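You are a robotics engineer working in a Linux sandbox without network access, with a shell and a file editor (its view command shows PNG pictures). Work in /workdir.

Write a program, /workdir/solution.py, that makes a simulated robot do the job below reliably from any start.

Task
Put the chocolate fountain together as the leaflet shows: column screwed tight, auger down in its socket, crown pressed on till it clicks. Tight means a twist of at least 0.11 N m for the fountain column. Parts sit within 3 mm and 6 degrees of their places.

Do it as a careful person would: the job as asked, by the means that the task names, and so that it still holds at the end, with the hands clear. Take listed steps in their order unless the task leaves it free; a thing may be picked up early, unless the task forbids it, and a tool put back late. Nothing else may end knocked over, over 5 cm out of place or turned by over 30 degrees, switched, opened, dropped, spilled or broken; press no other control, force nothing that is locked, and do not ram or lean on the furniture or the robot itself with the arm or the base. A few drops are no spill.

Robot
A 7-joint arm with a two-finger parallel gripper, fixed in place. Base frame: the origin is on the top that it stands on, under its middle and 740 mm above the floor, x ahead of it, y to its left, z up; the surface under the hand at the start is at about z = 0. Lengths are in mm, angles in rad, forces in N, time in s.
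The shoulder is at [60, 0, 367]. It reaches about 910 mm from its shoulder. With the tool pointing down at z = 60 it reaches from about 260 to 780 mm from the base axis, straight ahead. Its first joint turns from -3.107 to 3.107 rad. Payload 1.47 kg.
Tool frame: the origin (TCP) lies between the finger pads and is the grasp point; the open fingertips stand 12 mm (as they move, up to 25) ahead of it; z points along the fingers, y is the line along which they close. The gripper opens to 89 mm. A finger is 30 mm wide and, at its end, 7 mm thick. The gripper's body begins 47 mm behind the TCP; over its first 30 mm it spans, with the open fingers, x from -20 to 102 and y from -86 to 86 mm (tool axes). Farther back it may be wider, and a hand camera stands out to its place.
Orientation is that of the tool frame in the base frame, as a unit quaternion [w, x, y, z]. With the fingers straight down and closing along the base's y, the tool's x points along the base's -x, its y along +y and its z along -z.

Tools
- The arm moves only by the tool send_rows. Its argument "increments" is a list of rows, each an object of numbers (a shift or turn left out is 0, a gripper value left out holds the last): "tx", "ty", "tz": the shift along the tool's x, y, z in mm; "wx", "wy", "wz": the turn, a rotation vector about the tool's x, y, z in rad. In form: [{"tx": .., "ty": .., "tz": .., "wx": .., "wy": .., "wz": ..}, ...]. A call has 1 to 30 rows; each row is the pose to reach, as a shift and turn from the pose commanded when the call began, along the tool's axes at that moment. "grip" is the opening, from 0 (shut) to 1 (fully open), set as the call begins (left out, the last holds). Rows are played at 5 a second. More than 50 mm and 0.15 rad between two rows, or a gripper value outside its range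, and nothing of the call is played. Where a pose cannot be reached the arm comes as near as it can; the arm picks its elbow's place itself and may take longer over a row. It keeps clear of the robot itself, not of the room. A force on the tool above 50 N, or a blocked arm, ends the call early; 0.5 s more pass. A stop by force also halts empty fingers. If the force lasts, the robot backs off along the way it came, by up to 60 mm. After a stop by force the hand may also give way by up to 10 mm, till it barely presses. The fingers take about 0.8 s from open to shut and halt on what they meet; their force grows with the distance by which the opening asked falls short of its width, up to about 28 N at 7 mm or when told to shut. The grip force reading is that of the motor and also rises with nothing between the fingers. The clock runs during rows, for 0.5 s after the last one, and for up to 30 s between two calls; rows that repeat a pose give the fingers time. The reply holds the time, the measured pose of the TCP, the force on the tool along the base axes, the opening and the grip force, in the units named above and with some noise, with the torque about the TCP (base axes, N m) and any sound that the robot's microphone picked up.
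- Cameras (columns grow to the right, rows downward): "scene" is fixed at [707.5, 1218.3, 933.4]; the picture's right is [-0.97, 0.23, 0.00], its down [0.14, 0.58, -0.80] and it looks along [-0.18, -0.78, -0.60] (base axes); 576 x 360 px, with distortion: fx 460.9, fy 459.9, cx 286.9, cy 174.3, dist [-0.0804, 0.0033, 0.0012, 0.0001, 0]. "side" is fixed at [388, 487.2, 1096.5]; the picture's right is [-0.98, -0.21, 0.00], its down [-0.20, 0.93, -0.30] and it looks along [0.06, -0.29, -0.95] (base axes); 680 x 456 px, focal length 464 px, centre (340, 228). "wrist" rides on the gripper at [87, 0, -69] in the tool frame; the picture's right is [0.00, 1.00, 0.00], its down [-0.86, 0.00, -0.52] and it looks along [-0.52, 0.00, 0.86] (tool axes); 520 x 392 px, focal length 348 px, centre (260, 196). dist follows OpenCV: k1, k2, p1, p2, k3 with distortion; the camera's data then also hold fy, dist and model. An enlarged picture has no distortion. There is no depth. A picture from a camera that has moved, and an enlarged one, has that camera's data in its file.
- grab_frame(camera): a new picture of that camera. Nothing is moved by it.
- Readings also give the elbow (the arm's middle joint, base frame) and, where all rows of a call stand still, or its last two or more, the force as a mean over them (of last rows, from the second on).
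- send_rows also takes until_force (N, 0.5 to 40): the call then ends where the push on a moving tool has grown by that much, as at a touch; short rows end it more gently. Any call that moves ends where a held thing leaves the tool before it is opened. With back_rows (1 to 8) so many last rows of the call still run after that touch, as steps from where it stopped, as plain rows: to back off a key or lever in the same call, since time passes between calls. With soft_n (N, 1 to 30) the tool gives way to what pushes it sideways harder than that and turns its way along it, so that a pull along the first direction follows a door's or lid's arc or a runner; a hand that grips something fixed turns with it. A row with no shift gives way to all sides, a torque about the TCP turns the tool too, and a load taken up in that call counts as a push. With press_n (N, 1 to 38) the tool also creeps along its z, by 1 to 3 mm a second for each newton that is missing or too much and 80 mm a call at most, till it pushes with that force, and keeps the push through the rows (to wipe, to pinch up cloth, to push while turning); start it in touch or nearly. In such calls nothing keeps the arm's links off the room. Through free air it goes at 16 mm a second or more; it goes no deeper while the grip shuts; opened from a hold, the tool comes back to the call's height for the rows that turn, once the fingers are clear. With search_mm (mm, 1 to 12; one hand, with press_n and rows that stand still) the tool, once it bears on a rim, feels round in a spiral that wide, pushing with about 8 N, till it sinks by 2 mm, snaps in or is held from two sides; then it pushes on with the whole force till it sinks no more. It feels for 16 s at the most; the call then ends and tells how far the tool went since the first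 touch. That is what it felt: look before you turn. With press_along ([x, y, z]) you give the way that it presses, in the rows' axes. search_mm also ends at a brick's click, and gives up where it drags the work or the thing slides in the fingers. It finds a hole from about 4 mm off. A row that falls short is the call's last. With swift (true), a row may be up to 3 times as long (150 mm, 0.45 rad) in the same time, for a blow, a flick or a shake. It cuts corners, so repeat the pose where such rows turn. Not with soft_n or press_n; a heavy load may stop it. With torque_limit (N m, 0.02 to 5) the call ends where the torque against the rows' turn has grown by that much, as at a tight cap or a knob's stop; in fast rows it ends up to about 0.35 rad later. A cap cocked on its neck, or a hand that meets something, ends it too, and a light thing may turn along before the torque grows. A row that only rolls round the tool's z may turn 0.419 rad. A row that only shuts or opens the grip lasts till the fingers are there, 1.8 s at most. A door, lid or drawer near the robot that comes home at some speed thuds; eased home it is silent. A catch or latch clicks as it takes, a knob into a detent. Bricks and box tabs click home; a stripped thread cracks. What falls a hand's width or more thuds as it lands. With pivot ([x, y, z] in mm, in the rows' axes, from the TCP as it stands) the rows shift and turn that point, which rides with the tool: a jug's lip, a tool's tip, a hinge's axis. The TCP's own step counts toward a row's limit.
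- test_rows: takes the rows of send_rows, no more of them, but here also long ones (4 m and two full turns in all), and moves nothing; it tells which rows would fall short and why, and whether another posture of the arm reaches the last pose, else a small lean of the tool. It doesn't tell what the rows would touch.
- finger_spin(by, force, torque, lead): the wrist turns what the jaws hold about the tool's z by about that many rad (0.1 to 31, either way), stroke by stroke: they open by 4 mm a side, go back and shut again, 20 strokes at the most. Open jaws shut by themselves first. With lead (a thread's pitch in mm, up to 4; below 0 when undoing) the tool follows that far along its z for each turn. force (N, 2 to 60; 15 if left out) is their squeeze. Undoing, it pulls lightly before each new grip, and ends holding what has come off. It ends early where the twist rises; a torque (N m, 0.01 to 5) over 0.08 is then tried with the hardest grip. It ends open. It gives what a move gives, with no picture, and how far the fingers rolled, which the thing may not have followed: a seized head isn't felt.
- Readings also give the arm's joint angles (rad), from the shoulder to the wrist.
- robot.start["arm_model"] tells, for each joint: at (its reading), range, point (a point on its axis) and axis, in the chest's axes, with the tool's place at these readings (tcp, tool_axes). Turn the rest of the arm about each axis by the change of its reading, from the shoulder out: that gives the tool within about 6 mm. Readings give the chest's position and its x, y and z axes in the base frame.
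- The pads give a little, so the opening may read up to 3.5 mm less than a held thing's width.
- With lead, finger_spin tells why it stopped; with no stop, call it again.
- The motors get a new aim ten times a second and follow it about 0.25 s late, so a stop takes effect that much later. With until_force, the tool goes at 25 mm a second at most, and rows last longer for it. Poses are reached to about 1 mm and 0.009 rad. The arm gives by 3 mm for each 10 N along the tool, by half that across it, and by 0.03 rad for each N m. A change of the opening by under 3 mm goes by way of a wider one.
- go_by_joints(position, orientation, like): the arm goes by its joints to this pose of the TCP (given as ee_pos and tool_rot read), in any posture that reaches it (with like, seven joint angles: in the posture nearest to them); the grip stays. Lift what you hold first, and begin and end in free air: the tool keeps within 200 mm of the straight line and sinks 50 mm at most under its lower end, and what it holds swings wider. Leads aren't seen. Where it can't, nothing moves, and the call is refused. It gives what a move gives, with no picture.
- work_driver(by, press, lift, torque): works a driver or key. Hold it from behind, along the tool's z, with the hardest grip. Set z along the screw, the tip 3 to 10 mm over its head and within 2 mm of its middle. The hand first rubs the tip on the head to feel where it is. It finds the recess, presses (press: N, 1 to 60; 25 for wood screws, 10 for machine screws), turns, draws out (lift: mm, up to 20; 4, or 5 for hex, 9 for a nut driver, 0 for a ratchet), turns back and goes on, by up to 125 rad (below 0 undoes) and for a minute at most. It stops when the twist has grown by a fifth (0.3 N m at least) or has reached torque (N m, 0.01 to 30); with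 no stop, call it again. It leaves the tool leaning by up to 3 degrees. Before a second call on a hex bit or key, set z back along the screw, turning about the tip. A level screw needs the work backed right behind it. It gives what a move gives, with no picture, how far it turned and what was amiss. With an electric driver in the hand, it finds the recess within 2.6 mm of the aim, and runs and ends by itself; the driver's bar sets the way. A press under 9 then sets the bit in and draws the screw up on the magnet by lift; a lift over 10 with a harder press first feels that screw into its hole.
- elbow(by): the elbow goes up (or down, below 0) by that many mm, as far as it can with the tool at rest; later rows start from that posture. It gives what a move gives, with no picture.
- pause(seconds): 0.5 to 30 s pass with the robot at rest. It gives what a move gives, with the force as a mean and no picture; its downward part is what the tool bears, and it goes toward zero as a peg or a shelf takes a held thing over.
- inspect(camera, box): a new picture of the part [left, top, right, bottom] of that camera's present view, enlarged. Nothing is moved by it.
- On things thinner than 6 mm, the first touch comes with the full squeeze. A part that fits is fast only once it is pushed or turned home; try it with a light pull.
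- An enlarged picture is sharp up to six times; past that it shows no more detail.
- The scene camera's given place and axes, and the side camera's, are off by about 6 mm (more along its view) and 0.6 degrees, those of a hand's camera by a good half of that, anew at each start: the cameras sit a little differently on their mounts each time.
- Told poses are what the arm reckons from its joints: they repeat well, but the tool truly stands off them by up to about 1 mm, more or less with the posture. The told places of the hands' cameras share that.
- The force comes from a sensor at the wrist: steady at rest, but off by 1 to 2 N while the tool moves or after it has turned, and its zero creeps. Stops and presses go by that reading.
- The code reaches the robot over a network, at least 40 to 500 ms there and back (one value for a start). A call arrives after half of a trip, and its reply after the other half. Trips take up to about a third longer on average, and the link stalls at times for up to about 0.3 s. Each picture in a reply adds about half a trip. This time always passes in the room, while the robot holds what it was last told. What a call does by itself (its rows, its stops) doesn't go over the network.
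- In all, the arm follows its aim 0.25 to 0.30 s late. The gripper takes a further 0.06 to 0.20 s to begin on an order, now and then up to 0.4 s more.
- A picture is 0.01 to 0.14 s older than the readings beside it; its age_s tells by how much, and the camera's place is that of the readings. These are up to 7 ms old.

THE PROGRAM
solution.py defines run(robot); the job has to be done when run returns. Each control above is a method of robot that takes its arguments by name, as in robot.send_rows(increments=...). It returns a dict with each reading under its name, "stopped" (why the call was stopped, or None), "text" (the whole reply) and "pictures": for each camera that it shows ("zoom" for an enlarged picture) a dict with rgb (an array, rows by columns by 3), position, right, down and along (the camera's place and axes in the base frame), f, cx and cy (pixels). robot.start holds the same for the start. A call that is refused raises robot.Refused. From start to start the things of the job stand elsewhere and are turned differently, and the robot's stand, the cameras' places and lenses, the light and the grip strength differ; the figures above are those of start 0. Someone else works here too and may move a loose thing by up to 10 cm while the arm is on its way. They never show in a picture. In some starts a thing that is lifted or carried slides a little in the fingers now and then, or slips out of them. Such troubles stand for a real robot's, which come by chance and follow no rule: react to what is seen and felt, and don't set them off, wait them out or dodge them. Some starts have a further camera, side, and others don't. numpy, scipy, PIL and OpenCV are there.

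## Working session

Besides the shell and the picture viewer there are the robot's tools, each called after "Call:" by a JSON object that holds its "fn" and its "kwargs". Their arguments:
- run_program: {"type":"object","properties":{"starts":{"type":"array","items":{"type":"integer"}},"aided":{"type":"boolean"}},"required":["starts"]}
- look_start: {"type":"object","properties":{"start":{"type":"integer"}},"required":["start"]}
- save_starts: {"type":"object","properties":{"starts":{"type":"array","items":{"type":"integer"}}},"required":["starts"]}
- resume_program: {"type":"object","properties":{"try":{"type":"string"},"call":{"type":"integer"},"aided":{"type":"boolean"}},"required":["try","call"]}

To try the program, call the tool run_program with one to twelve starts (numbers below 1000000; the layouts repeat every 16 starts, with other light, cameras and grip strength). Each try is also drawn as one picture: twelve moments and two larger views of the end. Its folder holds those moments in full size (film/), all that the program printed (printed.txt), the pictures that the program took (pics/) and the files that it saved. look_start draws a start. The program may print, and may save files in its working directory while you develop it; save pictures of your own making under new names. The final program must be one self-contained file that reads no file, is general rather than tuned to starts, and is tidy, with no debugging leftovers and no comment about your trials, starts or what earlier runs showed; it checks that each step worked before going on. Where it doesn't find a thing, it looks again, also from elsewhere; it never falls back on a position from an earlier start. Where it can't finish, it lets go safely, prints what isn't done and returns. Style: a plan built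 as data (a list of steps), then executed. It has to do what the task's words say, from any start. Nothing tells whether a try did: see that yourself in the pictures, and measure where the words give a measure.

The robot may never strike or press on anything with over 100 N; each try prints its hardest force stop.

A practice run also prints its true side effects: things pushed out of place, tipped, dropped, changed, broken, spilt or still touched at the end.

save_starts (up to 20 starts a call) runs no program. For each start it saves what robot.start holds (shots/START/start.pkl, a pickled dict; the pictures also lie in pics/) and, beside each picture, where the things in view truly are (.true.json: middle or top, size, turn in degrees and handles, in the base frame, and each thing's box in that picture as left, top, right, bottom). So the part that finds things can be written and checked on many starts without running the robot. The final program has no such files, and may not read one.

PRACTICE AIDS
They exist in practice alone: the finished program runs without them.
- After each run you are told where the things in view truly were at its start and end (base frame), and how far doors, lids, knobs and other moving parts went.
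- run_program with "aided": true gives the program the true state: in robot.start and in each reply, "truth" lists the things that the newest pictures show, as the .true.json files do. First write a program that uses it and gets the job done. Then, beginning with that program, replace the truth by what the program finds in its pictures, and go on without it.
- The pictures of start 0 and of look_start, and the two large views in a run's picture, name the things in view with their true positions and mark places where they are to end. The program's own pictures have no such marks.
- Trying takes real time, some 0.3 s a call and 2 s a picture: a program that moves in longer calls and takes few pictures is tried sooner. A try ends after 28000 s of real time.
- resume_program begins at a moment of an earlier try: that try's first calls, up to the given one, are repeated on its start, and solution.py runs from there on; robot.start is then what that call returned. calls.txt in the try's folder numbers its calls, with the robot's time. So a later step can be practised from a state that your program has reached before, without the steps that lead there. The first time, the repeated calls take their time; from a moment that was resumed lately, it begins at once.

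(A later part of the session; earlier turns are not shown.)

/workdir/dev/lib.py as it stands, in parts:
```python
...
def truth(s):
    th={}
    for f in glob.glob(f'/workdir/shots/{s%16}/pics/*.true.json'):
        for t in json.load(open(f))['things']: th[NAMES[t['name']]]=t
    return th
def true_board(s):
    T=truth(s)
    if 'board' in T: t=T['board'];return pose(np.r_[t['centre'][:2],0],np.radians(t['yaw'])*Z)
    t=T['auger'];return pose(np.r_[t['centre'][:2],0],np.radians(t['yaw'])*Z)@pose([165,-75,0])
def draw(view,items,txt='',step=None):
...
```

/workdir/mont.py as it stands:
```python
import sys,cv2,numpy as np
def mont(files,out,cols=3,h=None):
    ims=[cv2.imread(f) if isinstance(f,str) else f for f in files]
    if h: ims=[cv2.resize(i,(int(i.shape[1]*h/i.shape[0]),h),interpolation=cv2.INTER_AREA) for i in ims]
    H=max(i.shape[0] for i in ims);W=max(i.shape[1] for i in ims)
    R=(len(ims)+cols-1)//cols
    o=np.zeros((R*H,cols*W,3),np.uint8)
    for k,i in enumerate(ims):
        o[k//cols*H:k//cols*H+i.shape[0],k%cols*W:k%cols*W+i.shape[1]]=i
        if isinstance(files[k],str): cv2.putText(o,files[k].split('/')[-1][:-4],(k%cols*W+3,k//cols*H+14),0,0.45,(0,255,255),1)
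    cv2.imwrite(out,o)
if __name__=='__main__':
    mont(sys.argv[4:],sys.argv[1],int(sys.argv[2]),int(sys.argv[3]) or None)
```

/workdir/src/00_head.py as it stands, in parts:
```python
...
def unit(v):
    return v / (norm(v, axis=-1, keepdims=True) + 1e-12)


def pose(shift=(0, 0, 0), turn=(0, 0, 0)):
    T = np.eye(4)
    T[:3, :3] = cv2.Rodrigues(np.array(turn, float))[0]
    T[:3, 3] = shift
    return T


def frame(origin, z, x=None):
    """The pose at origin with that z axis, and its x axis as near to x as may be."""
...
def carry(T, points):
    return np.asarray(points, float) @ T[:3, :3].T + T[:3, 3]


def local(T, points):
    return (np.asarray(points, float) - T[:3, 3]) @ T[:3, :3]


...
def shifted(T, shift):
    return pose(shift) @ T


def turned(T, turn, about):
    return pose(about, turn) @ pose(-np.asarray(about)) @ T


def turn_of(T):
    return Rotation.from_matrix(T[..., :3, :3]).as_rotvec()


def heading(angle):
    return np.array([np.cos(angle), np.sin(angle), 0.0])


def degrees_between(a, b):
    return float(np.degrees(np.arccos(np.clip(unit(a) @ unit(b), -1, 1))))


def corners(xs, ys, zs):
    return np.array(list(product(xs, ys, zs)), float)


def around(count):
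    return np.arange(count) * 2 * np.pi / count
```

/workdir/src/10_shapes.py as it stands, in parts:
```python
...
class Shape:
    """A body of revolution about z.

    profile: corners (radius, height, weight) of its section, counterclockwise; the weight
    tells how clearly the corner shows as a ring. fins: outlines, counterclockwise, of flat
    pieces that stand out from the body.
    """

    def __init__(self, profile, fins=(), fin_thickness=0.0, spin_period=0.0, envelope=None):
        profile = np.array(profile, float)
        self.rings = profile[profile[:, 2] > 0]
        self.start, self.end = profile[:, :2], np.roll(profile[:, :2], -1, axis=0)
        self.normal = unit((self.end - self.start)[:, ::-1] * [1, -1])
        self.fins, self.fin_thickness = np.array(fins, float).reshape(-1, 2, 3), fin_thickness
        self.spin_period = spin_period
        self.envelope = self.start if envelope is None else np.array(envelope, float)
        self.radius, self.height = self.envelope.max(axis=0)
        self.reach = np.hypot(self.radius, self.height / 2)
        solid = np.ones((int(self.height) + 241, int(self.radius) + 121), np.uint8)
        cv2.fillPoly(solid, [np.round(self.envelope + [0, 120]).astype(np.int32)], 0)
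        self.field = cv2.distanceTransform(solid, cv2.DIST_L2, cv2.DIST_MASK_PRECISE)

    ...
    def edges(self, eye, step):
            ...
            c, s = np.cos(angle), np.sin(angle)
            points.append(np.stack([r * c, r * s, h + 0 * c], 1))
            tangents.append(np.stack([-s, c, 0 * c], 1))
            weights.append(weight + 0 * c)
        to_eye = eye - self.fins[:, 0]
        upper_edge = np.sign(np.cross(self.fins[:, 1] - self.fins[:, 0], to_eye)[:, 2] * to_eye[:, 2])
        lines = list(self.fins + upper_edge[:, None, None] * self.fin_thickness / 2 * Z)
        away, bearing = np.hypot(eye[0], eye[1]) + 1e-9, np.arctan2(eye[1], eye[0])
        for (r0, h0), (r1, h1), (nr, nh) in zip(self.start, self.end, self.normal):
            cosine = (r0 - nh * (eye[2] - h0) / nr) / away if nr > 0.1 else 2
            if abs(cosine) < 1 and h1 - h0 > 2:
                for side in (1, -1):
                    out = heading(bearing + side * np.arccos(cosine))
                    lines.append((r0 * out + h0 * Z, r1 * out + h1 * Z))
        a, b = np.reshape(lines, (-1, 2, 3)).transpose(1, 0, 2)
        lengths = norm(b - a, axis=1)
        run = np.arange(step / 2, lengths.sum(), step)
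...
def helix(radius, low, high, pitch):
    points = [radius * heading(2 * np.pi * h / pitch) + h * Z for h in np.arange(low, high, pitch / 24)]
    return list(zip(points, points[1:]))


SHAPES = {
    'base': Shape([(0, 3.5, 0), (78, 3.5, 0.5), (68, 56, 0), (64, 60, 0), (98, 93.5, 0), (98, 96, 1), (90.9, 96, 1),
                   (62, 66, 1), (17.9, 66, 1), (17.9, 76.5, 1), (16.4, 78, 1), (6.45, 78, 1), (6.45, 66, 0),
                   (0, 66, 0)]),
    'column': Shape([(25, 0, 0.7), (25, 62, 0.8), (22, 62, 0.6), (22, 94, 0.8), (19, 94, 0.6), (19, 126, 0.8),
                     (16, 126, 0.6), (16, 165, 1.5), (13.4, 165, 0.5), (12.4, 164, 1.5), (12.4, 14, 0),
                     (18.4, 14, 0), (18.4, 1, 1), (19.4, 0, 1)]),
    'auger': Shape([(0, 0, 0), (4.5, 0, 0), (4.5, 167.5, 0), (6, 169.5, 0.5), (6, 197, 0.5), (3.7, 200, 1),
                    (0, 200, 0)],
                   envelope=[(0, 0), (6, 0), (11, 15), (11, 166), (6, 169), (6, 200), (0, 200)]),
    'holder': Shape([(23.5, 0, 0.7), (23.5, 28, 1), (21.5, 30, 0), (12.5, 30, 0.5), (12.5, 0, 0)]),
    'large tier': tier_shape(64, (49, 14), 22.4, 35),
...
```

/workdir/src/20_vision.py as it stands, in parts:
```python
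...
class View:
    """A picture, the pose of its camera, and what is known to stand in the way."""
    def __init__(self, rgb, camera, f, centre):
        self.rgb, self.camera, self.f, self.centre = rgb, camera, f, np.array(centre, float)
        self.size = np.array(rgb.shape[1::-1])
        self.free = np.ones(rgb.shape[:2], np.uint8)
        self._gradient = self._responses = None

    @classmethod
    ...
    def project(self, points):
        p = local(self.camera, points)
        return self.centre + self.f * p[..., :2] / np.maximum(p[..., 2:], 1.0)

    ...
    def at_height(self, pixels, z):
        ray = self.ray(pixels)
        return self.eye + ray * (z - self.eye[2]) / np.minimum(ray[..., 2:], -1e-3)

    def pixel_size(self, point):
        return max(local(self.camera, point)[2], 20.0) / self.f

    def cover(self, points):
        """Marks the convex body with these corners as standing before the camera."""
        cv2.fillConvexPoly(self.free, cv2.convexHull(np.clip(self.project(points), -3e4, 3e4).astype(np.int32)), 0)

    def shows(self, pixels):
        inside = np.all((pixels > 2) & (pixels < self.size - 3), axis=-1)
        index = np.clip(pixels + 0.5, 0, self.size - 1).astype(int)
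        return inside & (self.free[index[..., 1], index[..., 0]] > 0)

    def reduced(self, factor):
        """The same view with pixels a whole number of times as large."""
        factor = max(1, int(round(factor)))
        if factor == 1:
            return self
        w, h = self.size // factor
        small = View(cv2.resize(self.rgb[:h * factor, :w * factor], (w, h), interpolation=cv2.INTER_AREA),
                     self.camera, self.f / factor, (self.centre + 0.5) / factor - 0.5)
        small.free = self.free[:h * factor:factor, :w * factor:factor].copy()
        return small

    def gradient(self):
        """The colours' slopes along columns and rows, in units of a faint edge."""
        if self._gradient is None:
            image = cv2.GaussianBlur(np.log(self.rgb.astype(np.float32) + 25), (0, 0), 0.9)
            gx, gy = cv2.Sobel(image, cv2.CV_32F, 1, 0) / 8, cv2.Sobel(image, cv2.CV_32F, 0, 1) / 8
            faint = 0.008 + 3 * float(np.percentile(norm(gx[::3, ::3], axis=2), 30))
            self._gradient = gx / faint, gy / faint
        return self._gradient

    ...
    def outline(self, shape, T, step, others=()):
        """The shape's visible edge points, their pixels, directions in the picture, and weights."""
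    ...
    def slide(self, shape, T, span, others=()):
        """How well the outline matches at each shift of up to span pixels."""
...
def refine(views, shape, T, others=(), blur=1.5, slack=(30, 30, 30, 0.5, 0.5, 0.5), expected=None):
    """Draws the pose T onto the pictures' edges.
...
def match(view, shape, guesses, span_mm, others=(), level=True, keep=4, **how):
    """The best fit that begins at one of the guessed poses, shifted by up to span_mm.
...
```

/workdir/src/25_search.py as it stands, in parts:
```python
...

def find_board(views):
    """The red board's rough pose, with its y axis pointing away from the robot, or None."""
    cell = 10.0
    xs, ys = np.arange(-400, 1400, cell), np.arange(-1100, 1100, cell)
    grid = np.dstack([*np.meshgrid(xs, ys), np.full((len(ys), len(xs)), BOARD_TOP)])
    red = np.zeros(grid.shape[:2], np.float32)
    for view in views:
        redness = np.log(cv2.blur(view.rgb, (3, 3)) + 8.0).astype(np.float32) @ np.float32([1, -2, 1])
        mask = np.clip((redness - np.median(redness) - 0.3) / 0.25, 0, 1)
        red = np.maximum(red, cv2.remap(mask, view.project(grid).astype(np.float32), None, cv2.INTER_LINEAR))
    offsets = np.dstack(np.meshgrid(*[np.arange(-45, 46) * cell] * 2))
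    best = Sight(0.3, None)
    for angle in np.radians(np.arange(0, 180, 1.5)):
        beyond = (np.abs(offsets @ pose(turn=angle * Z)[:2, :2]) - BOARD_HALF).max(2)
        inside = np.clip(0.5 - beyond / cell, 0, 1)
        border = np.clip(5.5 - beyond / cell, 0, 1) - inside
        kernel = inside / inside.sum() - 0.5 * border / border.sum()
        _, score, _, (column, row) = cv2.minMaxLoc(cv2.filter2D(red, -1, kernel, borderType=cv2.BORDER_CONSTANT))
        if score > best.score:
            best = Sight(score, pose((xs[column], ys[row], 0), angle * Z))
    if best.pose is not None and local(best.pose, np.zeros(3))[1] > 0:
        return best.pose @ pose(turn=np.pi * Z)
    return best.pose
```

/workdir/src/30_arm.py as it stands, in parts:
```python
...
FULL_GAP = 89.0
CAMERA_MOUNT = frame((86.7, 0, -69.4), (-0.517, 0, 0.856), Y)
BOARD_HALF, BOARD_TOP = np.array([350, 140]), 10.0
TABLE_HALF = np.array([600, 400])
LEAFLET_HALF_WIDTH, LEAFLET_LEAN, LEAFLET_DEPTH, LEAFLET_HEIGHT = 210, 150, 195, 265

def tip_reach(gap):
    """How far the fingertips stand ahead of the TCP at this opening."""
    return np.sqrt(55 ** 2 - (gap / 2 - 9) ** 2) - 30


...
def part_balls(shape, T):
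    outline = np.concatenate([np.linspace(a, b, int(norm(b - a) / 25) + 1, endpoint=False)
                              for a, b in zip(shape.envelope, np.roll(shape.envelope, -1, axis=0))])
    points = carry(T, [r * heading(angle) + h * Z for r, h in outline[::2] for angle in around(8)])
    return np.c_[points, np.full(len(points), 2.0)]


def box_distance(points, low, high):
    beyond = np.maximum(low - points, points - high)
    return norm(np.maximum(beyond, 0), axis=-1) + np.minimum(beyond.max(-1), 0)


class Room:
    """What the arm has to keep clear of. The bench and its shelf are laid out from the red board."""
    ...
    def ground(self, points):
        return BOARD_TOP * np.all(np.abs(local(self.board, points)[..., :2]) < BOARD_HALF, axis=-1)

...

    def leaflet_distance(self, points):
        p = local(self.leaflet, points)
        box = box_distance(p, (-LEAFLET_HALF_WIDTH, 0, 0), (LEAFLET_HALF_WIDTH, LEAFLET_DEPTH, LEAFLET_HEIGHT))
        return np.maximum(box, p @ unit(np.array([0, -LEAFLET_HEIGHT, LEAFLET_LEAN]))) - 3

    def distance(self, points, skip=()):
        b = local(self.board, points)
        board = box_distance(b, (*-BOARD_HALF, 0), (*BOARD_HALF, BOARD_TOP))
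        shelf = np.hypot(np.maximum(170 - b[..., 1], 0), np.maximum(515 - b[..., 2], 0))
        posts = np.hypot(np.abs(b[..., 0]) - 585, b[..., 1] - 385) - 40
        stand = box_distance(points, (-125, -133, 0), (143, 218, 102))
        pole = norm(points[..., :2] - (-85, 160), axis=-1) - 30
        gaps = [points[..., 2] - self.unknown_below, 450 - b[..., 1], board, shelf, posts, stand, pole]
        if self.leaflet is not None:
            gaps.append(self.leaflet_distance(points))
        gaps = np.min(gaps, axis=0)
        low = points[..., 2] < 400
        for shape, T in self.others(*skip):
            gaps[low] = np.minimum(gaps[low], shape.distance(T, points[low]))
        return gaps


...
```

View /workdir/v/a.png

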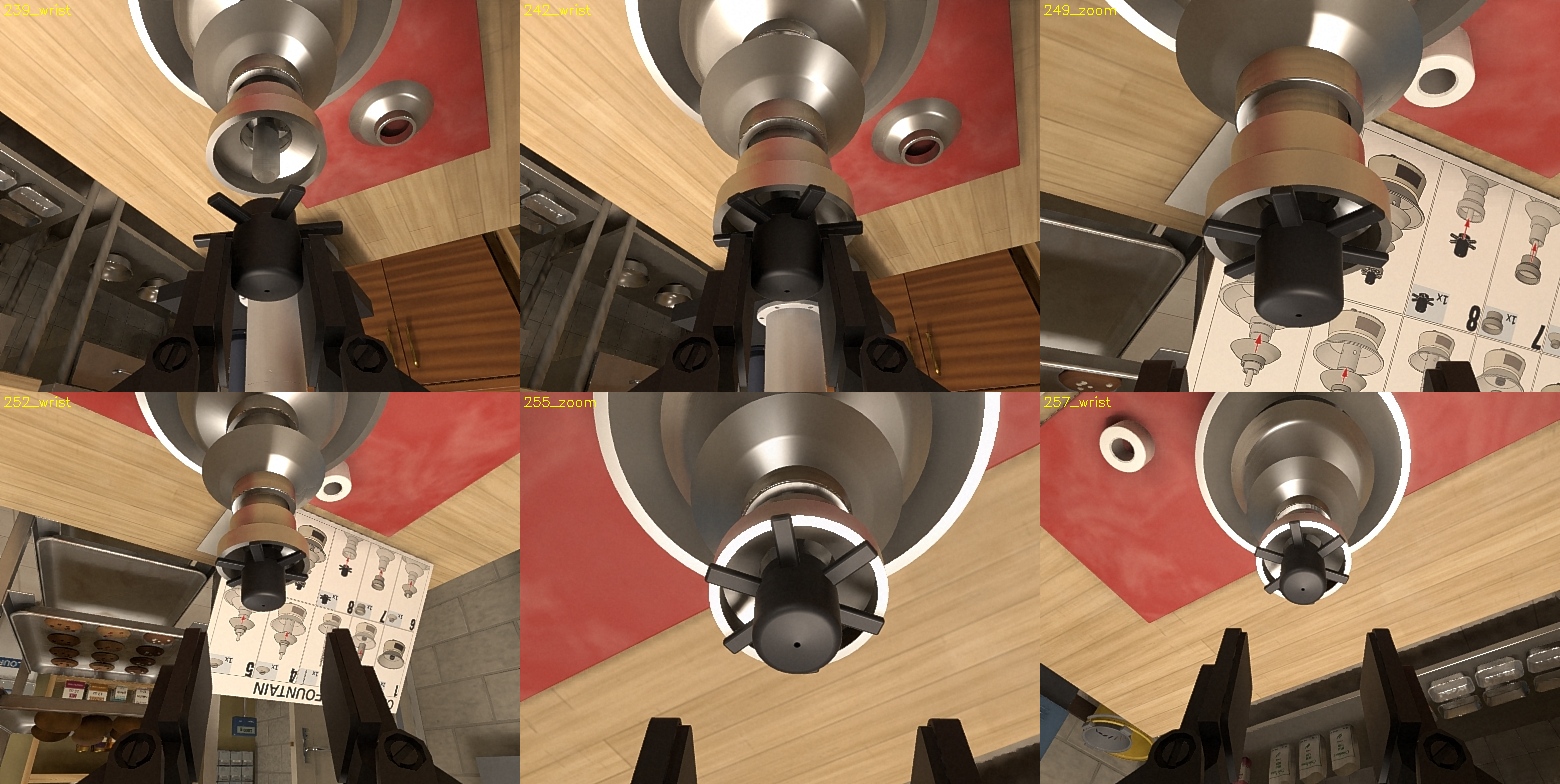

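```bash
cd /workdir && python3 - <<'E'
s=open('/workdir/src/10_shapes.py').read()
s=s.replace("""    tells how clearly the corner shows as a ring. fins:""","""    tells how clearly the corner shows as a ring, and a side between two corners of no weight
    has no outline. fins:""")
s=s.replace("""        self.normal = unit(""","""        self.outlined = profile[:, 2] + np.roll(profile[:, 2], -1) > 0
        self.normal = unit(""")
s=s.replace("""for (r0, h0), (r1, h1), (nr, nh) in zip(self.start, self.end, self.normal):""","""for r0, h0, r1, h1, nr, nh in np.c_[self.start, self.end, self.normal][self.outlined]:""")
s=s.replace("(98, 93.5, 0)","(98, 93.5, 0.1)")
a=s.index("    'auger':");b=s.index("    'holder'")
s=s[:a]+"""    'auger': Shape([(0, 0, 0), (5, 0, 0.3), (5, 18, 0), (11, 18, 1), (11, 26, 1), (9, 26, 0), (9, 160, 0),
                    (4.5, 160, 0), (4.5, 167.5, 0), (6, 169.5, 0.5), (6, 197, 0.5), (3.7, 200, 1), (0, 200, 0)],
                   fins=helix(11, 29, 164, 20), fin_thickness=0.0, spin_period=2 * np.pi,
                   envelope=[(0, 0), (5, 0), (5, 18), (11, 18), (11, 166), (6, 169), (6, 200), (0, 200)]),
"""+s[b:]
open('/workdir/src/10_shapes.py','w').write(s)
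E
cat >> dev/lib.py <<'E'
def load(f,key='views'):
    d=pickle.load(open('/workdir/runs/'+f,'rb'));vs=[]
    for x in (d[key] if isinstance(d,dict) else d):
        v=View.__new__(View);v.__dict__.update(x);vs.append(v)
    return d,vs
E
sed -n 1,12p dev/t1.py; cat > dev/t6.py <<'E'
from lib import *
d,vs=load('018_start14/v.pkl')
T=pose(d['tcp'][:3,3]-(177+24.9)*Z);sh=SHAPES['auger'];ims=[]
for v in vs:
    best=[]
    for hand in (1,-1):
      for pitch in (19.5,20,20.5):
        sh.fins=np.array(helix(11,29,164,pitch))*[1,hand,1]
        s=match(v,sh,[T@pose(turn=a*Z) for a in around(8)],12,level=False,slack=(30,30,3,.5,.5,.5));best.append((s.score,hand,pitch,s.pose));print(hand,pitch,round(s.score,2),s.pose[:3,3]-T[:3,3],s.pose[:3,2])
    _,hand,pitch,P=max(best,key=lambda b:b[0]);sh.fins=np.array(helix(11,29,164,pitch))*[1,hand,1]
    ims.append(draw(v,[(sh,P)]))
cv2.imwrite('/workdir/v/a.png',np.hstack([cv2.resize(i,None,fx=560/i.shape[0],fy=560/i.shape[0])[:560,200:680] for i in ims]))
E
python3 dev/t6.py
```

```text
from lib import *
allfits=[]
for run,s in (('004_start15',15),('004_start2',2)):
    L=pickle.load(open(f'/workdir/runs/{run}/views.pkl','rb'));Tr=truth(s);fits=[];ims=[]
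    for i,c in enumerate(L):
        n=NAMES[c['tag']];v=View.of(c);sh=SHAPES[n];t=Tr[n];mid=np.array(t['centre'])
        if n=='auger':continue
        if t['tilt']>45: axes=[heading(a)*.996-.087*Z for a in around(36)]
        else: axes=[Z]+[heading(a)*np.sin(k)+Z*np.cos(k) for k,m in ((.15,6),(.3,10),(.48,12)) for a in around(m) if t['tilt']>0]
        G=[frame(mid-a*sh.height/2,a)@pose(turn=Z*sp) for a in axes for sp in (np.arange(0,sh.spin_period,.13) if sh.spin_period else [0])]
        t0=time.time();r=match(v,sh,G,14)
        fits.append((n,v,r,c));ims.append(draw(v,[(sh,r.pose)],f'{i} {r.score:.2f}'))
1 19.5 0.5 [-0.38 -3.53  0.71] [0.02 0.01 1.  ]
1 20 0.5 [-1.06 -3.65  0.08] [0.02 0.01 1.  ]
1 20.5 0.45 [-1.02 -3.59  0.19] [0.02 0.01 1.  ]
-1 19.5 0.31 [-0.55 -3.57  1.36] [0.02 0.01 1.  ]
-1 20 0.26 [-1.07 -3.96 -2.34] [-0.  0.  1.]
-1 20.5 0.25 [-3.65 -4.25 -2.56] [0.01 0.   1.  ]
1 19.5 0.68 [ 0.01 -3.34  9.51] [0.01 0.01 1.  ]
1 20 0.68 [-0.7  -3.54  8.01] [0.02 0.01 1.  ]
1 20.5 0.67 [-0.75 -3.67  1.27] [0.02 0.01 1.  ]
-1 19.5 0.45 [-0.66 -3.11  0.9 ] [ 0.02 -0.01  1.  ]
-1 20 0.48 [-0.74 -3.24  0.53] [ 0.02 -0.01  1.  ]
-1 20.5 0.45 [-1.15 -3.21 -0.44] [ 0.02 -0.01  1.  ]
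1 19.5 0.55 [-8.81 -5.55 10.62] [0.01 0.01 1.  ]
1 20 0.64 [-11.39  -7.2    8.67] [0.02 0.01 1.  ]
1 20.5 0.62 [-13.56  -8.54   7.39] [0.05 0.03 1.  ]
-1 19.5 0.28 [-13.95  -8.85   7.92] [0.07 0.05 1.  ]
-1 20 0.29 [-14.08  -7.54   8.79] [0.11 0.02 0.99]
-1 20.5 0.3 [-12.33  -7.78   8.99] [0.06 0.04 1.  ]
```

View /workdir/v/a.png

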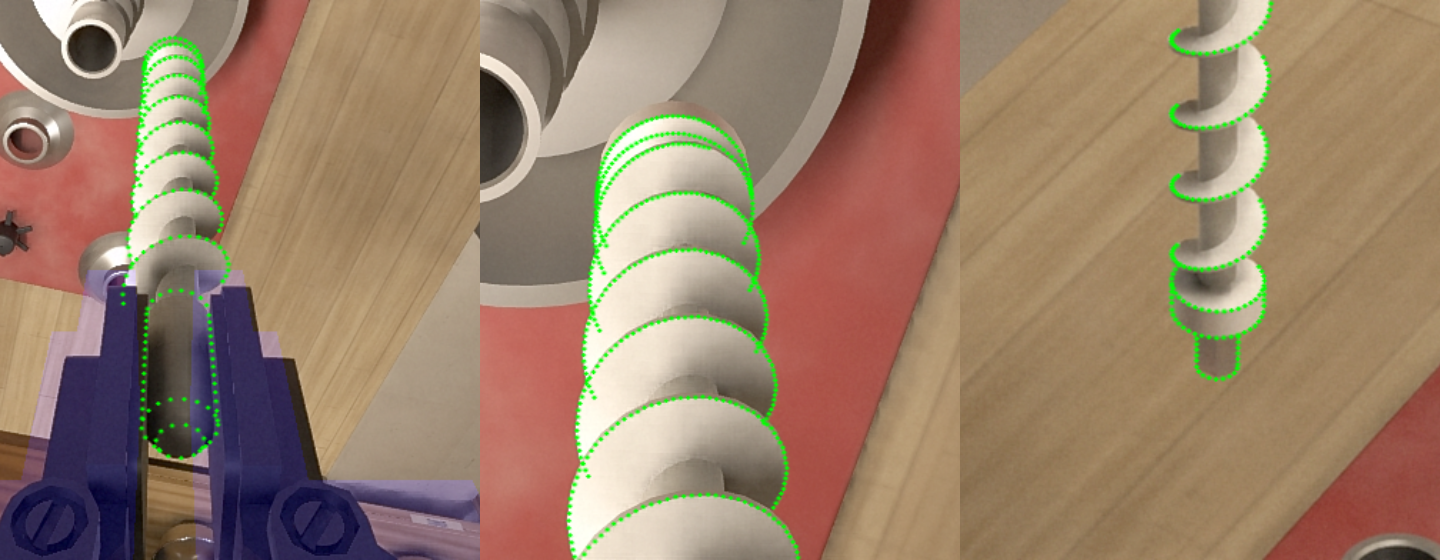

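```bash
cd /workdir && python3 - <<'E'
s=open('/workdir/src/10_shapes.py').read()
s=s.replace("fin_thickness=0.0, spin_period=2","spin_period=2")
s=s.replace("""SHAPES = {""","""def drawing(lines, radius, height):
    \"\"\"The shape of a thing that is known by straight lines alone.\"\"\"
    return Shape([(0, 0, 0), (1, 0, 0), (0, 1, 0)], fins=lines, spin_period=2 * np.pi,
                 envelope=[(0, 0), (radius, 0), (0, height)])


def board_shape():
    rim = [(*BOARD_HALF * side, BOARD_TOP) for side in np.array([(1, 1), (-1, 1), (-1, -1), (1, -1), (1, 1)])]
    return drawing(list(zip(rim, rim[1:])), 250, BOARD_TOP)


def leaflet_shape():
    up = unit(np.array([0, LEAFLET_LEAN, LEAFLET_HEIGHT]))
    lines = [(x * X + 7 * up, x * X + 272 * up) for x in (-201, -121, -40, 40, 121, 201)]
    lines += [(x * X, x * X + 305 * up) for x in (-LEAFLET_HALF_WIDTH, LEAFLET_HALF_WIDTH)]
    lines += [(-201 * X + s * up, 201 * X + s * up) for s in (0, 140, 272, 305)]
    return drawing(lines, 120, LEAFLET_HEIGHT)


BOARD_HALF, BOARD_TOP = np.array([350, 140]), 10.0
TABLE_HALF = np.array([600, 400])
LEAFLET_HALF_WIDTH, LEAFLET_LEAN, LEAFLET_DEPTH, LEAFLET_HEIGHT = 210, 150, 195, 265

SHAPES = {
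    'board': board_shape(),
    'leaflet': leaflet_shape(),""")
open('/workdir/src/10_shapes.py','w').write(s)
s=open('/workdir/src/30_arm.py').read()
a=s.index("BOARD_HALF, BOARD_TOP =");b=s.index("\n\ndef tip_reach")
s=s[:a]+s[b:]
open('/workdir/src/30_arm.py','w').write(s)
E
cat > dev/t6.py <<'E'
from lib import *
ims=[]
for f in sorted(glob.glob('/workdir/runs/00[56]*/survey.pkl')):
    s=int(f.split('start')[1].split('/')[0]);d,vs=load(f[14:]);tb=true_board(s);t=time.time()
    def err(T,Tt): e=inv(Tt)@T;return np.r_[e[:3,3],np.degrees(turn_of(e)[2])].round(1)
    b=find_board(vs)
    r=refine([v.reduced(2) for v in vs],SHAPES['board'],b,blur=10,slack=(30,30,.1,1e-3,1e-3,.05))
    l=truth(s).get('leaflet')
    G=r.pose@pose((-300,180,0));sh=SHAPES['leaflet']
    pts=carry(G,sh.fins.reshape(-1,3))
    v=max(vs,key=lambda v:v.shows(v.project(pts)).sum())
    m=match(v,sh,[G@pose(turn=np.radians(a)*Z) for a in np.arange(-6,6.1,1)],70,slack=(30,30,.1,1e-3,1e-3,.05),blur=3)
    print(s,err(d['board'],tb),err(b,tb),err(r.pose,tb),round(r.score,2),'leaf',round(m.score,2),err(m.pose,pose(np.r_[l['centre'][:2],0],np.radians(l['yaw'])*Z)) if l else None,err(m.pose,tb),round(time.time()-t,1))
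    ims.append(draw(v,[(sh,m.pose),(SHAPES['board'],r.pose)],str(s)))
cv2.imwrite('/workdir/v/a.png',np.vstack([np.hstack(ims[:3]),np.hstack(ims[3:6])]))
E
python3 dev/t6.py
```

```text
7 [-5.  1.  0. -0.] [ 5.  -9.   0.  -1.5] [-0.6  1.  -0.1  0.5] 0.37 leaf 0.72 None [-309.9  160.9   -0.1   -0.9] 0.5
16 [ -9.9 -14.1   0.   -0. ] [ 4.2  0.   0.  -0. ] [ 2.3 -0.5  0.  -0.4] 0.3 leaf 0.58 None [-264.   169.1    0.3    2.6] 0.5
17 [ 2.9 -3.1  0.   0.5] [ 2.9 -3.1  0.   0.5] [ 4.2 -0.5  0.   0.5] 0.4 leaf 0.71 None [-289.   189.9    0.1   -1.7] 0.5
18 [ 2.8 -8.5  0.  -0. ] [-4.2 -1.4  0.  -0. ] [-2.1  1.3  0.1 -0.3] 0.37 leaf 0.54 None [-304.4  170.8    0.3   -0.1] 0.5
19 [20. -5.  0.  0.] [0. 5. 0. 0.] [-1.7  2.9 -0.   0. ] 0.49 leaf 0.6 None [-287.3  186.8    0.2   -0.4] 0.5
21 [  0.  -15.    0.    1.5] [0. 5. 0. 0.] [ 2.9  3.7 -0.  -0.4] 0.29 leaf 0.5 [ -2.8 -90.8   0.4   0.1] [-324.4  182.3    0.4   -0.9] 0.5
22 [ 1.1  8.4  0.  -0.5] [ 7.9  1.   0.  -0.5] [ 4.4  0.5 -0.  -0.7] 0.42 leaf 0.57 None [-312.2  197.8   -0.    -3.2] 0.5
24 [10.  -5.   0.  -1.5] [10.  5.  0.  0.] [ 0.4  4.4 -0.1  0.3] 0.28 leaf 0.68 None [-301.3  167.7    0.1   -0. ] 0.4
26 [ 5.4  6.4  0.  -0. ] [-1.7 -0.7  0.  -0. ] [ 0.   0.4 -0.1  0.6] 0.4 leaf 0.57 None [-305.5  173.6   -0.1   -2.5] 0.5
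28 [-10.   5.   0.   0.] [0. 5. 0. 0.] [ 0.1  3.3 -0.   0.2] 0.35 leaf 0.59 None [-281.5  181.7   -0.2   -0.1] 0.4
29 [-3.   8.   0.   1.5] [-3.  8.  0. -0.] [-3.3  3.4  0.   0.4] 0.37 leaf 0.58 None [-311.9  182.8   -0.1    0.6] 0.4
```

View /workdir/v/a.png

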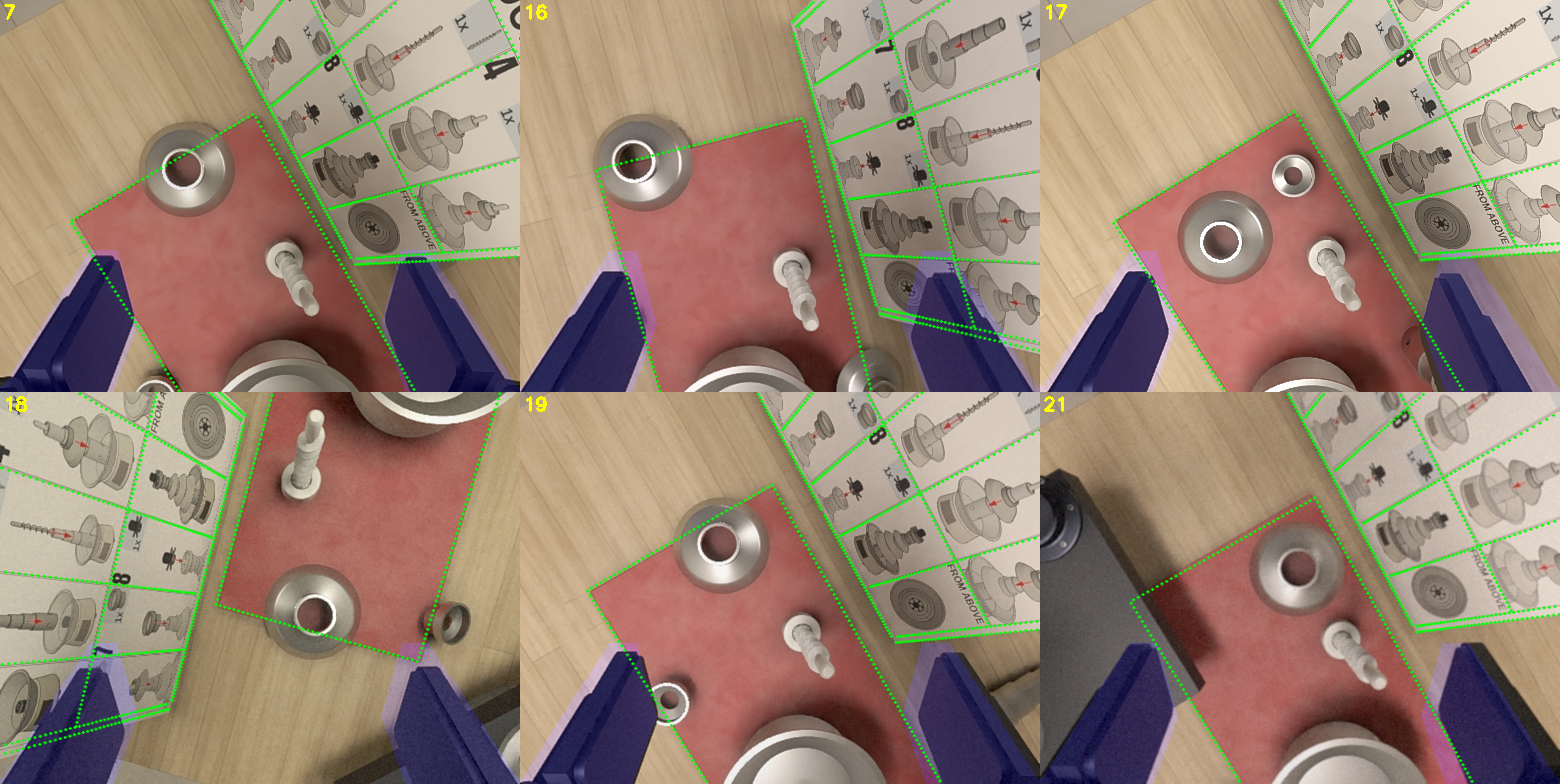

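```bash
cd /workdir && cat >> src/25_search.py <<'E'
def attitudes(shape, T, tilts, fineness=1.0):
    """The pose T with the shape's axis tipped every way by these degrees, about its middle."""
    step = 7.0 / fineness / shape.reach
    spins = around(int(shape.spin_period * shape.radius * fineness / 7) + 1) * shape.spin_period / (2 * np.pi)
    return [turned(T @ pose(turn=spin * Z), tilt * T[:3, :3] @ heading(way), shape.middle(T))
            for tilt in np.radians(tilts) for way in around(int(2 * np.pi * np.sin(tilt) / step) + 1)
            for spin in spins]


def resting(shape, T, floor):
    """The pose T, raised or lowered till the shape touches that height."""
    r, h = shape.envelope.T
    return shifted(T, (floor - np.min(T[2, 3] + h * T[2, 2] - r * norm(T[:2, 2]))) * Z)


def search(views, name, tilts, spots, room):
    """Where around the spots the part may rest at one of the tilts, the likeliest places first."""
    shape, others, found = SHAPES[name], room.others(name), []
    turns = attitudes(shape, pose(), tilts, 0.7)
    coarse = {}
    for spot in spots:
        middle = spot + shape.height / 2 * Z * (max(tilts) < 45)
        probes = middle + corners(*[(-SEARCH_CELL, 0, SEARCH_CELL)] * 2, (0, shape.height / 2))
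        shown = [view.shows(view.project(probes)).mean() - degrees_between(view.eye - spot, Z) / 200 for view in views]
        view = views[int(np.argmax(shown))]
        if max(shown) < 0:
            continue
        factor = round(np.clip(shape.reach / 35, 1.2, 3) / view.pixel_size(middle))
        if (view, factor) not in coarse:
            coarse[view, factor] = view.reduced(factor)
        small = coarse[view, factor]
        span = int(0.65 * SEARCH_CELL / small.pixel_size(middle)) + 1
        for T in turns:
            T = resting(shape, shifted(T, spot), room.ground(spot))
            _, score, _, at = cv2.minMaxLoc(small.slide(shape, T, span))
            centre = shape.middle(T)
            found.append((score, shifted(T, small.at_height(small.project(centre) + at - span, centre[2]) - centre), view))
    found.sort(key=lambda item: -item[0])
    places, sights = [], []
    for _, T, view in found:
        centre = shape.middle(T)
        if len(sights) < 5 and all(norm(centre - place) > 15 for place in places) and not room.taken(centre, name):
            places.append(centre)
            sights.append(match(view, shape, attitudes(shape, T, TILTS[name]), 10, others, keep=2,
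                                slack=(30, 30, 4, 0.2, 0.2, 0.5)))
    return sorted(sights, key=lambda sight: -sight.score)


E
sed -i 's/^def find_board/SEARCH_CELL = 80\nTILTS = {"base": (0, 5), "column": (0, 4), "auger": (0, 3), "holder": (0,), "large tier": (0, 7), "medium tier": (0, 9),\n         "small tier": (0, 11), "crown": (0, 14, 28), "guide": (0, 13, 25)}\n\n\n&/' src/25_search.py
python3 - <<'E'
s=open('/workdir/src/25_search.py').read()
import re
s=re.sub(r'"(base|column|auger|holder|large tier|medium tier|small tier|crown|guide)"',r"'\1'",s)
open('/workdir/src/25_search.py','w').write(s)
s=open('/workdir/src/30_arm.py').read()
s=s.replace('''    def leaflet_distance(''','''    def taken(self, point, name):
        """Whether something other than the named part stands at that point."""
        return any(shape.distance(T, point) < 3 or norm(shape.middle(T) - point) < 30
                   for shape, T in self.others(name, 'holder'))

    def spots(self, cell):
        """A grid over the bare bench within the arm's reach."""
        grid = carry(self.board, corners(*[np.arange(cell / 2 - half, half, cell) for half in TABLE_HALF], [0]))
        bare = box_distance(grid + 20 * Z, *STAND) > -20
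        if self.leaflet is not None:
            bare &= self.leaflet_distance(grid + 30 * Z) > -20
        return grid[bare & (norm(grid, axis=1) < 1000)]

    def leaflet_distance(''')
s=s.replace("box_distance(points, (-125, -133, 0), (143, 218, 102))","box_distance(points, *STAND)")
s=s.replace("CAMERA_MOUNT = frame((86.7, 0, -69.4), (-0.517, 0, 0.856), Y)\n","CAMERA_MOUNT = frame((86.7, 0, -69.4), (-0.517, 0, 0.856), Y)\nSTAND = (-125, -133, -50), (143, 218, 102)\n")
open('/workdir/src/30_arm.py','w').write(s)
E
cat > dev/t7.py <<'E'
from lib import *
ims=[]
for f in sorted(glob.glob('/workdir/runs/00[56]*/survey.pkl')):
    s=int(f.split('start')[1].split('/')[0]);d,vs=load(f[14:]);tb=true_board(s);t=time.time();Tr=truth(s)
    r=refine([v.reduced(2) for v in vs],SHAPES['board'],find_board(vs),blur=10,slack=(30,30,.1,1e-3,1e-3,.05))
    room=Room(r.pose)
    G=r.pose@pose((-300,180,0));sh=SHAPES['leaflet']
    pts=carry(G,sh.fins.reshape(-1,3))
    v=max(vs,key=lambda v:v.shows(v.project(pts)).sum())
    room.leaflet=match(v,sh,[G@pose(turn=np.radians(a)*Z) for a in np.arange(-6,6.1,1)],70,slack=(30,30,.1,1e-3,1e-3,.05),blur=3).pose
    for v in vs: v.cover(carry(room.leaflet,sh.fins.reshape(-1,3)));v._responses=None
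    out=[]
    for n in ['base','large tier','medium tier','small tier','holder','crown','guide','column']:
        c=search(vs,n,(0,),room.spots(80),room)
        if n=='column' and Tr[n]['tilt']>45: out.append(f'[{c[0].score:.2f}]');c=search(vs,n,(95,),room.spots(80),room)
        tc=np.array(Tr['auger' if n=='holder' else n]['centre'])
        ok=[norm(SHAPES[n].middle(x.pose)[:2]-tc[:2])<14 for x in c]
        out.append(f"{n[:3]} {max([x.score for x,o in zip(c,ok) if o],default=0):.2f}/{max([x.score for x,o in zip(c,ok) if not o],default=0):.2f}"+('' if ok[0] else '!!'))
        if ok[0]: room.parts[n]=c[0].pose
    print(s,' '.join(out),round(time.time()-t,1))
E
python3 dev/t7.py
```

```text
7 bas 0.86/0.13 lar 0.67/0.34 med 0.70/0.26 sma 0.74/0.24 hol 0.56/0.53 cro 0.64/0.24 gui 0.50/0.24 [0.41] col 0.00/0.31!! 9.8
16 bas 0.81/0.11 lar 0.66/0.28 med 0.58/0.31 sma 0.70/0.29 hol 0.58/0.45 cro 0.56/0.29 gui 0.50/0.22 col 0.00/0.40!! 3.5
17 bas 0.81/0.13 lar 0.62/0.33 med 0.72/0.31 sma 0.70/0.32 hol 0.58/0.52 cro 0.70/0.34 gui 0.26/0.23 col 0.57/0.38 3.6
18 bas 0.75/0.13 lar 0.64/0.24 med 0.64/0.25 sma 0.67/0.22 hol 0.56/0.53 cro 0.45/0.23 gui 0.50/0.22 [0.42] col 0.32/0.30 8.6
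19 bas 0.83/0.10 lar 0.63/0.34 med 0.62/0.27 sma 0.69/0.23 hol 0.55/0.52 cro 0.63/0.27 gui 0.44/0.21 [0.37] col 0.00/0.56!! 9.5
21 bas 0.72/0.12 lar 0.58/0.35 med 0.61/0.25 sma 0.58/0.27 hol 0.45/0.64!! cro 0.58/0.33 gui 0.36/0.19 col 0.00/0.37!! 4.1
22 bas 0.73/0.09 lar 0.66/0.35 med 0.54/0.25 sma 0.53/0.26 hol 0.58/0.63!! cro 0.51/0.36 gui 0.33/0.21 [0.46] col 0.53/0.25 9.3
24 bas 0.72/0.10 lar 0.00/0.32!! med 0.58/0.22 sma 0.59/0.24 hol 0.62/0.36 cro 0.43/0.31 gui 0.36/0.22 col 0.41/0.42!! 3.2
26 bas 0.79/0.14 lar 0.64/0.40 med 0.56/0.23 sma 0.66/0.29 hol 0.58/0.73!! cro 0.69/0.34 gui 0.31/0.23 col 0.50/0.45 3.7
28 bas 0.85/0.12 lar 0.63/0.37 med 0.70/0.26 sma 0.75/0.23 hol 0.59/0.65!! cro 0.74/0.35 gui 0.42/0.23 col 0.70/0.42 3.9
29 bas 0.64/0.12 lar 0.63/0.31 med 0.60/0.28 sma 0.65/0.21 hol 0.53/0.37 cro 0.52/0.35 gui 0.32/0.23 col 0.41/0.42!! 3.8
```

```bash
cd /workdir && python3 - <<'E'
s=open('/workdir/dev/t7.py').read()
s=s.replace("'holder','crown'","'crown'").replace("    out=[]","    out=[];room.parts['auger']=room.parts['holder']=room.board@pose((-165,75,10))")
s=s.replace("c=search(vs,n,(0,),","c=search(vs,n,(0,4) if n=='column' else (0,),")
s=s.replace("        if ok[0]: room","""        if n=='column' and (not ok[0] or c[0].score<.42):
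            pr=tc+corners((-40,40),(-40,40),(-20,20) if tc[2]<50 else (-80,80))
            v=max(vs,key=lambda v:v.shows(v.project(pr)).mean()-degrees_between(v.eye-tc,Z)/200);ims.append(draw(v,[(SHAPES[n],x.pose) for x in c[:3]],str(s)))
        if ok[0]: room""")
s+="""
ims+=[ims[0]*0]*6;cv2.imwrite('/workdir/v/a.png',np.vstack([np.hstack(ims[:3]),np.hstack(ims[3:6])]))
"""
open('/workdir/dev/t7.py','w').write(s)
E
python3 dev/t7.py | sed 's/bas.*gui/gui/'
```

```text
7 gui 0.50/0.29 [0.46] col 0.00/0.31!! 10.1
16 gui 0.50/0.22 col 0.54/0.40 4.2
17 gui 0.26/0.23 col 0.57/0.48 4.2
18 gui 0.50/0.22 [0.43] col 0.32/0.30 9.3
19 gui 0.44/0.21 [0.29] col 0.00/0.56!! 9.7
21 gui 0.36/0.19 col 0.46/0.42 3.8
22 gui 0.33/0.21 [0.46] col 0.53/0.25 9.1
24 gui 0.36/0.22 col 0.41/0.42!! 3.3
26 gui 0.31/0.23 col 0.50/0.46 4.0
28 gui 0.42/0.23 col 0.70/0.49 4.6
29 gui 0.32/0.23 col 0.41/0.42!! 4.5
```

View /workdir/v/a.png

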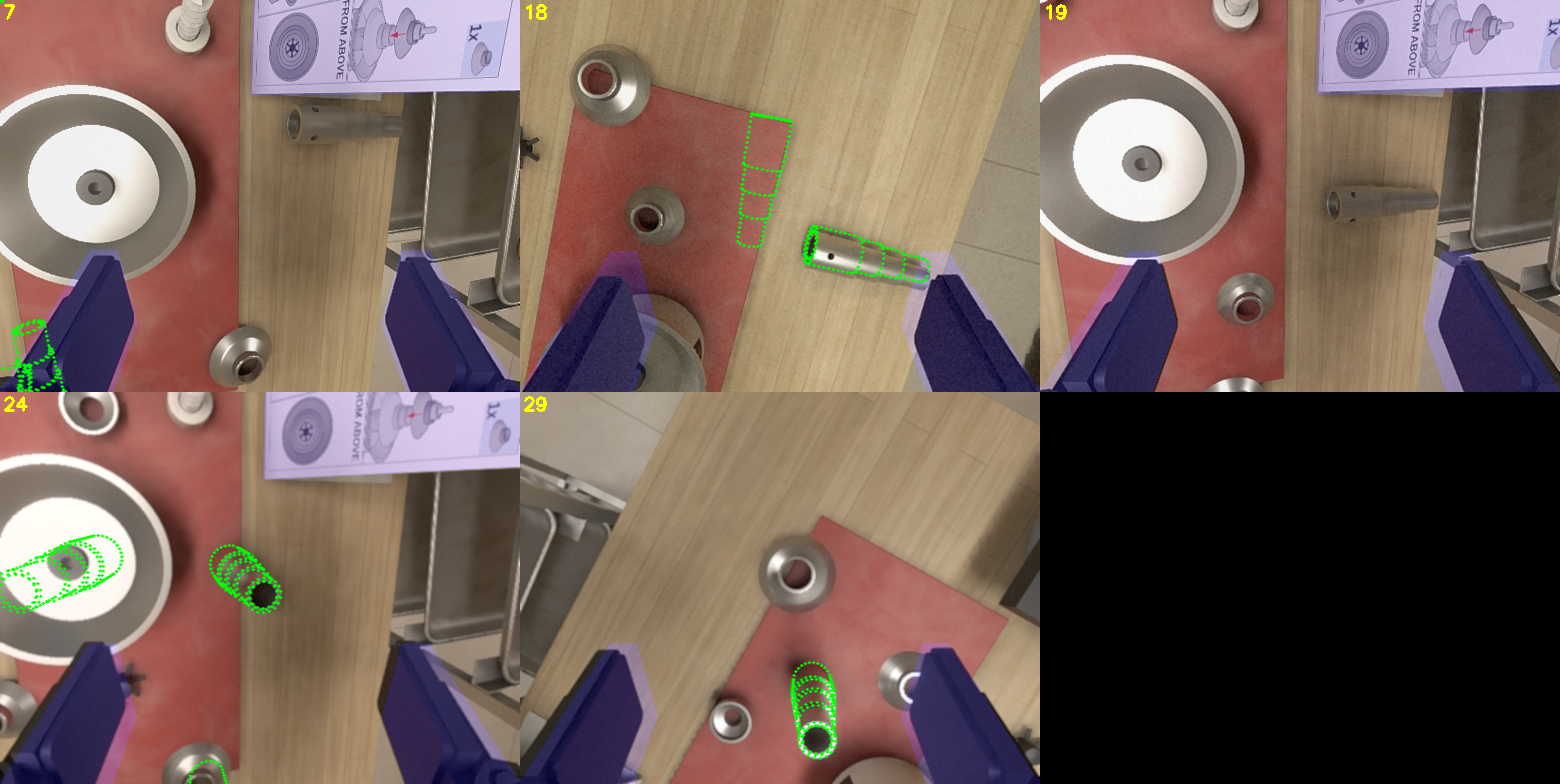

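```bash
cd /workdir && python3 - <<'E'
s=open('/workdir/src/20_vision.py').read()
s=s.replace("""            image = cv2.GaussianBlur(np.log(self.rgb.astype(np.float32) + 25), (0, 0), 0.9)
""","""            image = cv2.GaussianBlur(np.log(self.rgb.astype(np.float32) + 25), (0, 0), 0.9)
            image += self.tint * (image - image.mean(2, keepdims=True))
""")
s=s.replace("""        self._gradient = self._responses = None
""","""        self.tint = 0.0
        self._gradient = self._responses = None
""")
s=s.replace("""        if factor == 1:
            return self
""","")
open('/workdir/src/20_vision.py','w').write(s)
s=open('/workdir/src/25_search.py').read()
a=s.index("def search(")
s=s[:a]+'''def unexplained(view, room, name, factor):
    """A reduced view, with the known things other than the named part blanked out."""
    view = view.reduced(factor)
    view.tint = TINT
    for shape, T in room.others(name):
        view.cover(part_balls(shape, T)[:, :3])
    view.cover(corners(*np.transpose(STAND)))
    view.cover(carry(room.leaflet, SHAPES['leaflet'].fins.reshape(-1, 3)))
    for a, b in SHAPES['board'].fins:
        view.cover(carry(room.board, np.r_[a + corners((-5, 5), (-5, 5), (-10, 0)), b + corners((-5, 5), (-5, 5), (-10, 0))]))
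    return view


def search(views, name, tilts, spots, room):
    """Where around the spots the part may rest at one of the tilts, the likeliest places first."""
    shape, found = SHAPES[name], []
    turns = attitudes(shape, pose(), tilts, 0.7)
    fine = [unexplained(view, room, name, 1) for view in views]
    coarse = [unexplained(view, room, name, 2) for view in views] if shape.reach > 80 else fine
    for spot in spots:
        probes = spot + corners(*[(-SEARCH_CELL, 0, SEARCH_CELL)] * 2, (0, 2 * shape.middle(resting(shape, turns[0], 0))[2]))
        shown = [view.shows(view.project(probes)).mean() - degrees_between(view.eye - spot, Z) / 200 for view in views]
        for index in [i for i in np.argsort(shown)[-2:] if shown[i] > max(max(shown) - 0.25, 0)]:
            view = coarse[index]
            for T in turns:
                T = resting(shape, shifted(T, spot), room.ground(spot))
                middle = shape.middle(T)
                span = int(0.65 * SEARCH_CELL / view.pixel_size(middle)) + 1
                _, score, _, at = cv2.minMaxLoc(view.slide(shape, T, span))
                found.append((score, shifted(T, view.at_height(view.project(middle) + at - span, middle[2]) - middle), index))
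    found.sort(key=lambda item: -item[0])
    places, sights = [], []
    for _, T, index in found:
        middle = shape.middle(T)
        if len(sights) < 8 and all(norm(middle - place) > 15 for place in places) and not room.taken(middle, name):
            places.append(middle)
            how = dict(slack=(30, 30, 3, 0.2, 0.2, 0.5), expected=T)
            T = match(fine[index], shape, attitudes(shape, T, TILTS[name]), 10, keep=2, **how).pose
            sights.append(refine(fine, shape, T, blur=3, **how) if MULTI else refine([fine[index]], shape, T, **how))
    return sorted(sights, key=lambda sight: -sight.score)


'''
open('/workdir/src/25_search.py','w').write(s)
s=open('/workdir/src/30_arm.py').read()
s=s.replace('''"""Whether something other than the named part stands at that point."""
        return any(''','''"""Whether that point is off the bench, or something other than the named part stands there."""
        return np.any(np.abs(local(self.board, point)[:2]) > TABLE_HALF) or any(''')
s=s.replace("""    outline = np.concatenate([np.linspace(a, b, int(norm(b - a) / 25) + 1, endpoint=False)
                              for a, b in zip(shape.envelope, np.roll(shape.envelope, -1, axis=0))])
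    points = carry(T, [r * heading(angle) + h * Z for r, h in outline[::2] for angle in around(8)])
""","""    outline = np.concatenate([np.linspace(a, b, int(norm(b - a) / 35) + 1, endpoint=False)
                              for a, b in zip(shape.hull, shape.hull[1:])] + [shape.hull[-1:]])
    points = carry(T, [r * heading(angle) + h * Z for r, h in outline for angle in around(6 + int(r / 6))])
""")
open('/workdir/src/30_arm.py','w').write(s)
s=open('/workdir/src/10_shapes.py').read()
s=s.replace("""        solid = np.ones""","""        hull = cv2.convexHull(np.float32(np.r_[self.envelope, self.envelope * [-1, 1]]))[:, 0]
        self.hull = np.array(sorted(hull[hull[:, 0] > 0].tolist(), key=lambda corner: corner[1]))
        solid = np.ones""")
open('/workdir/src/10_shapes.py','w').write(s)
s=open('/workdir/dev/t7.py').read()
s=s.replace("    for v in vs: v.cover(carry(room.leaflet,sh.fins.reshape(-1,3)));v._responses=None\n","").replace("ims=[]\n","ims=[];import lib;lib.TINT=float(sys.argv[1]);lib.MULTI=int(sys.argv[2])\n",1)
open('/workdir/dev/t7.py','w').write(s)
E
sed -i 's/v.__dict__.update(x);/v.tint=0;v.__dict__.update(x);/' dev/lib.py
(python3 dev/t7.py 0 0 > /tmp/a 2>&1 &  python3 dev/t7.py 2 0 > /tmp/b 2>&1; wait); cat /tmp/a /tmp/b | sed 's/bas.*cro/cro/'
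```

```text
7 cro 0.62/0.27 gui 0.49/0.23 [0.23] col 0.44/0.28 20.3
16 cro 0.55/0.40 gui 0.50/0.21 col 0.66/0.38 10.3
17 cro 0.70/0.36 gui 0.46/0.18 col 0.58/0.75!! 11.5
18 cro 0.43/0.13 gui 0.50/0.20 [0.21] col 0.32/0.28 21.6
19 cro 0.64/0.17 gui 0.40/0.23 [0.53] col 0.00/0.35!! 20.3
21 cro 0.58/0.28 gui 0.36/0.20 col 0.45/0.39 9.8
22 cro 0.51/0.16 gui 0.33/0.22 [0.41] col 0.51/0.26 18.9
24 cro 0.43/0.35 gui 0.38/0.20 col 0.42/0.18 8.1
26 cro 0.69/0.38 gui 0.32/0.23 col 0.53/0.17 9.6
28 cro 0.77/0.34 gui 0.43/0.21 col 0.70/0.32 10.5
29 cro 0.49/0.29 gui 0.42/0.21 col 0.51/0.26 10.4
7 cro 0.62/0.15 gui 0.48/0.21 [0.33] col 0.40/0.31 19.8
16 cro 0.56/0.39 gui 0.44/0.21 col 0.67/0.36 10.2
17 cro 0.69/0.35 gui 0.41/0.17 col 0.60/0.73!! 10.2
18 cro 0.39/0.18 gui 0.47/0.16 [0.31] col 0.42/0.21 20.6
19 cro 0.62/0.14 gui 0.44/0.21 [0.55] col 0.39/0.26 22.2
21 cro 0.55/0.25 gui 0.32/0.18 col 0.44/0.62!! 10.4
22 cro 0.50/0.34 gui 0.32/0.20 [0.60] col 0.49/0.27 19.2
24 cro 0.40/0.42!! gui 0.33/0.23 col 0.43/0.33 8.1
26 cro 0.67/0.38 gui 0.41/0.22 col 0.54/0.27 9.6
28 cro 0.74/0.31 gui 0.39/0.20 col 0.69/0.23 10.3
29 cro 0.49/0.29 gui 0.41/0.21 col 0.51/0.22 10.1
```

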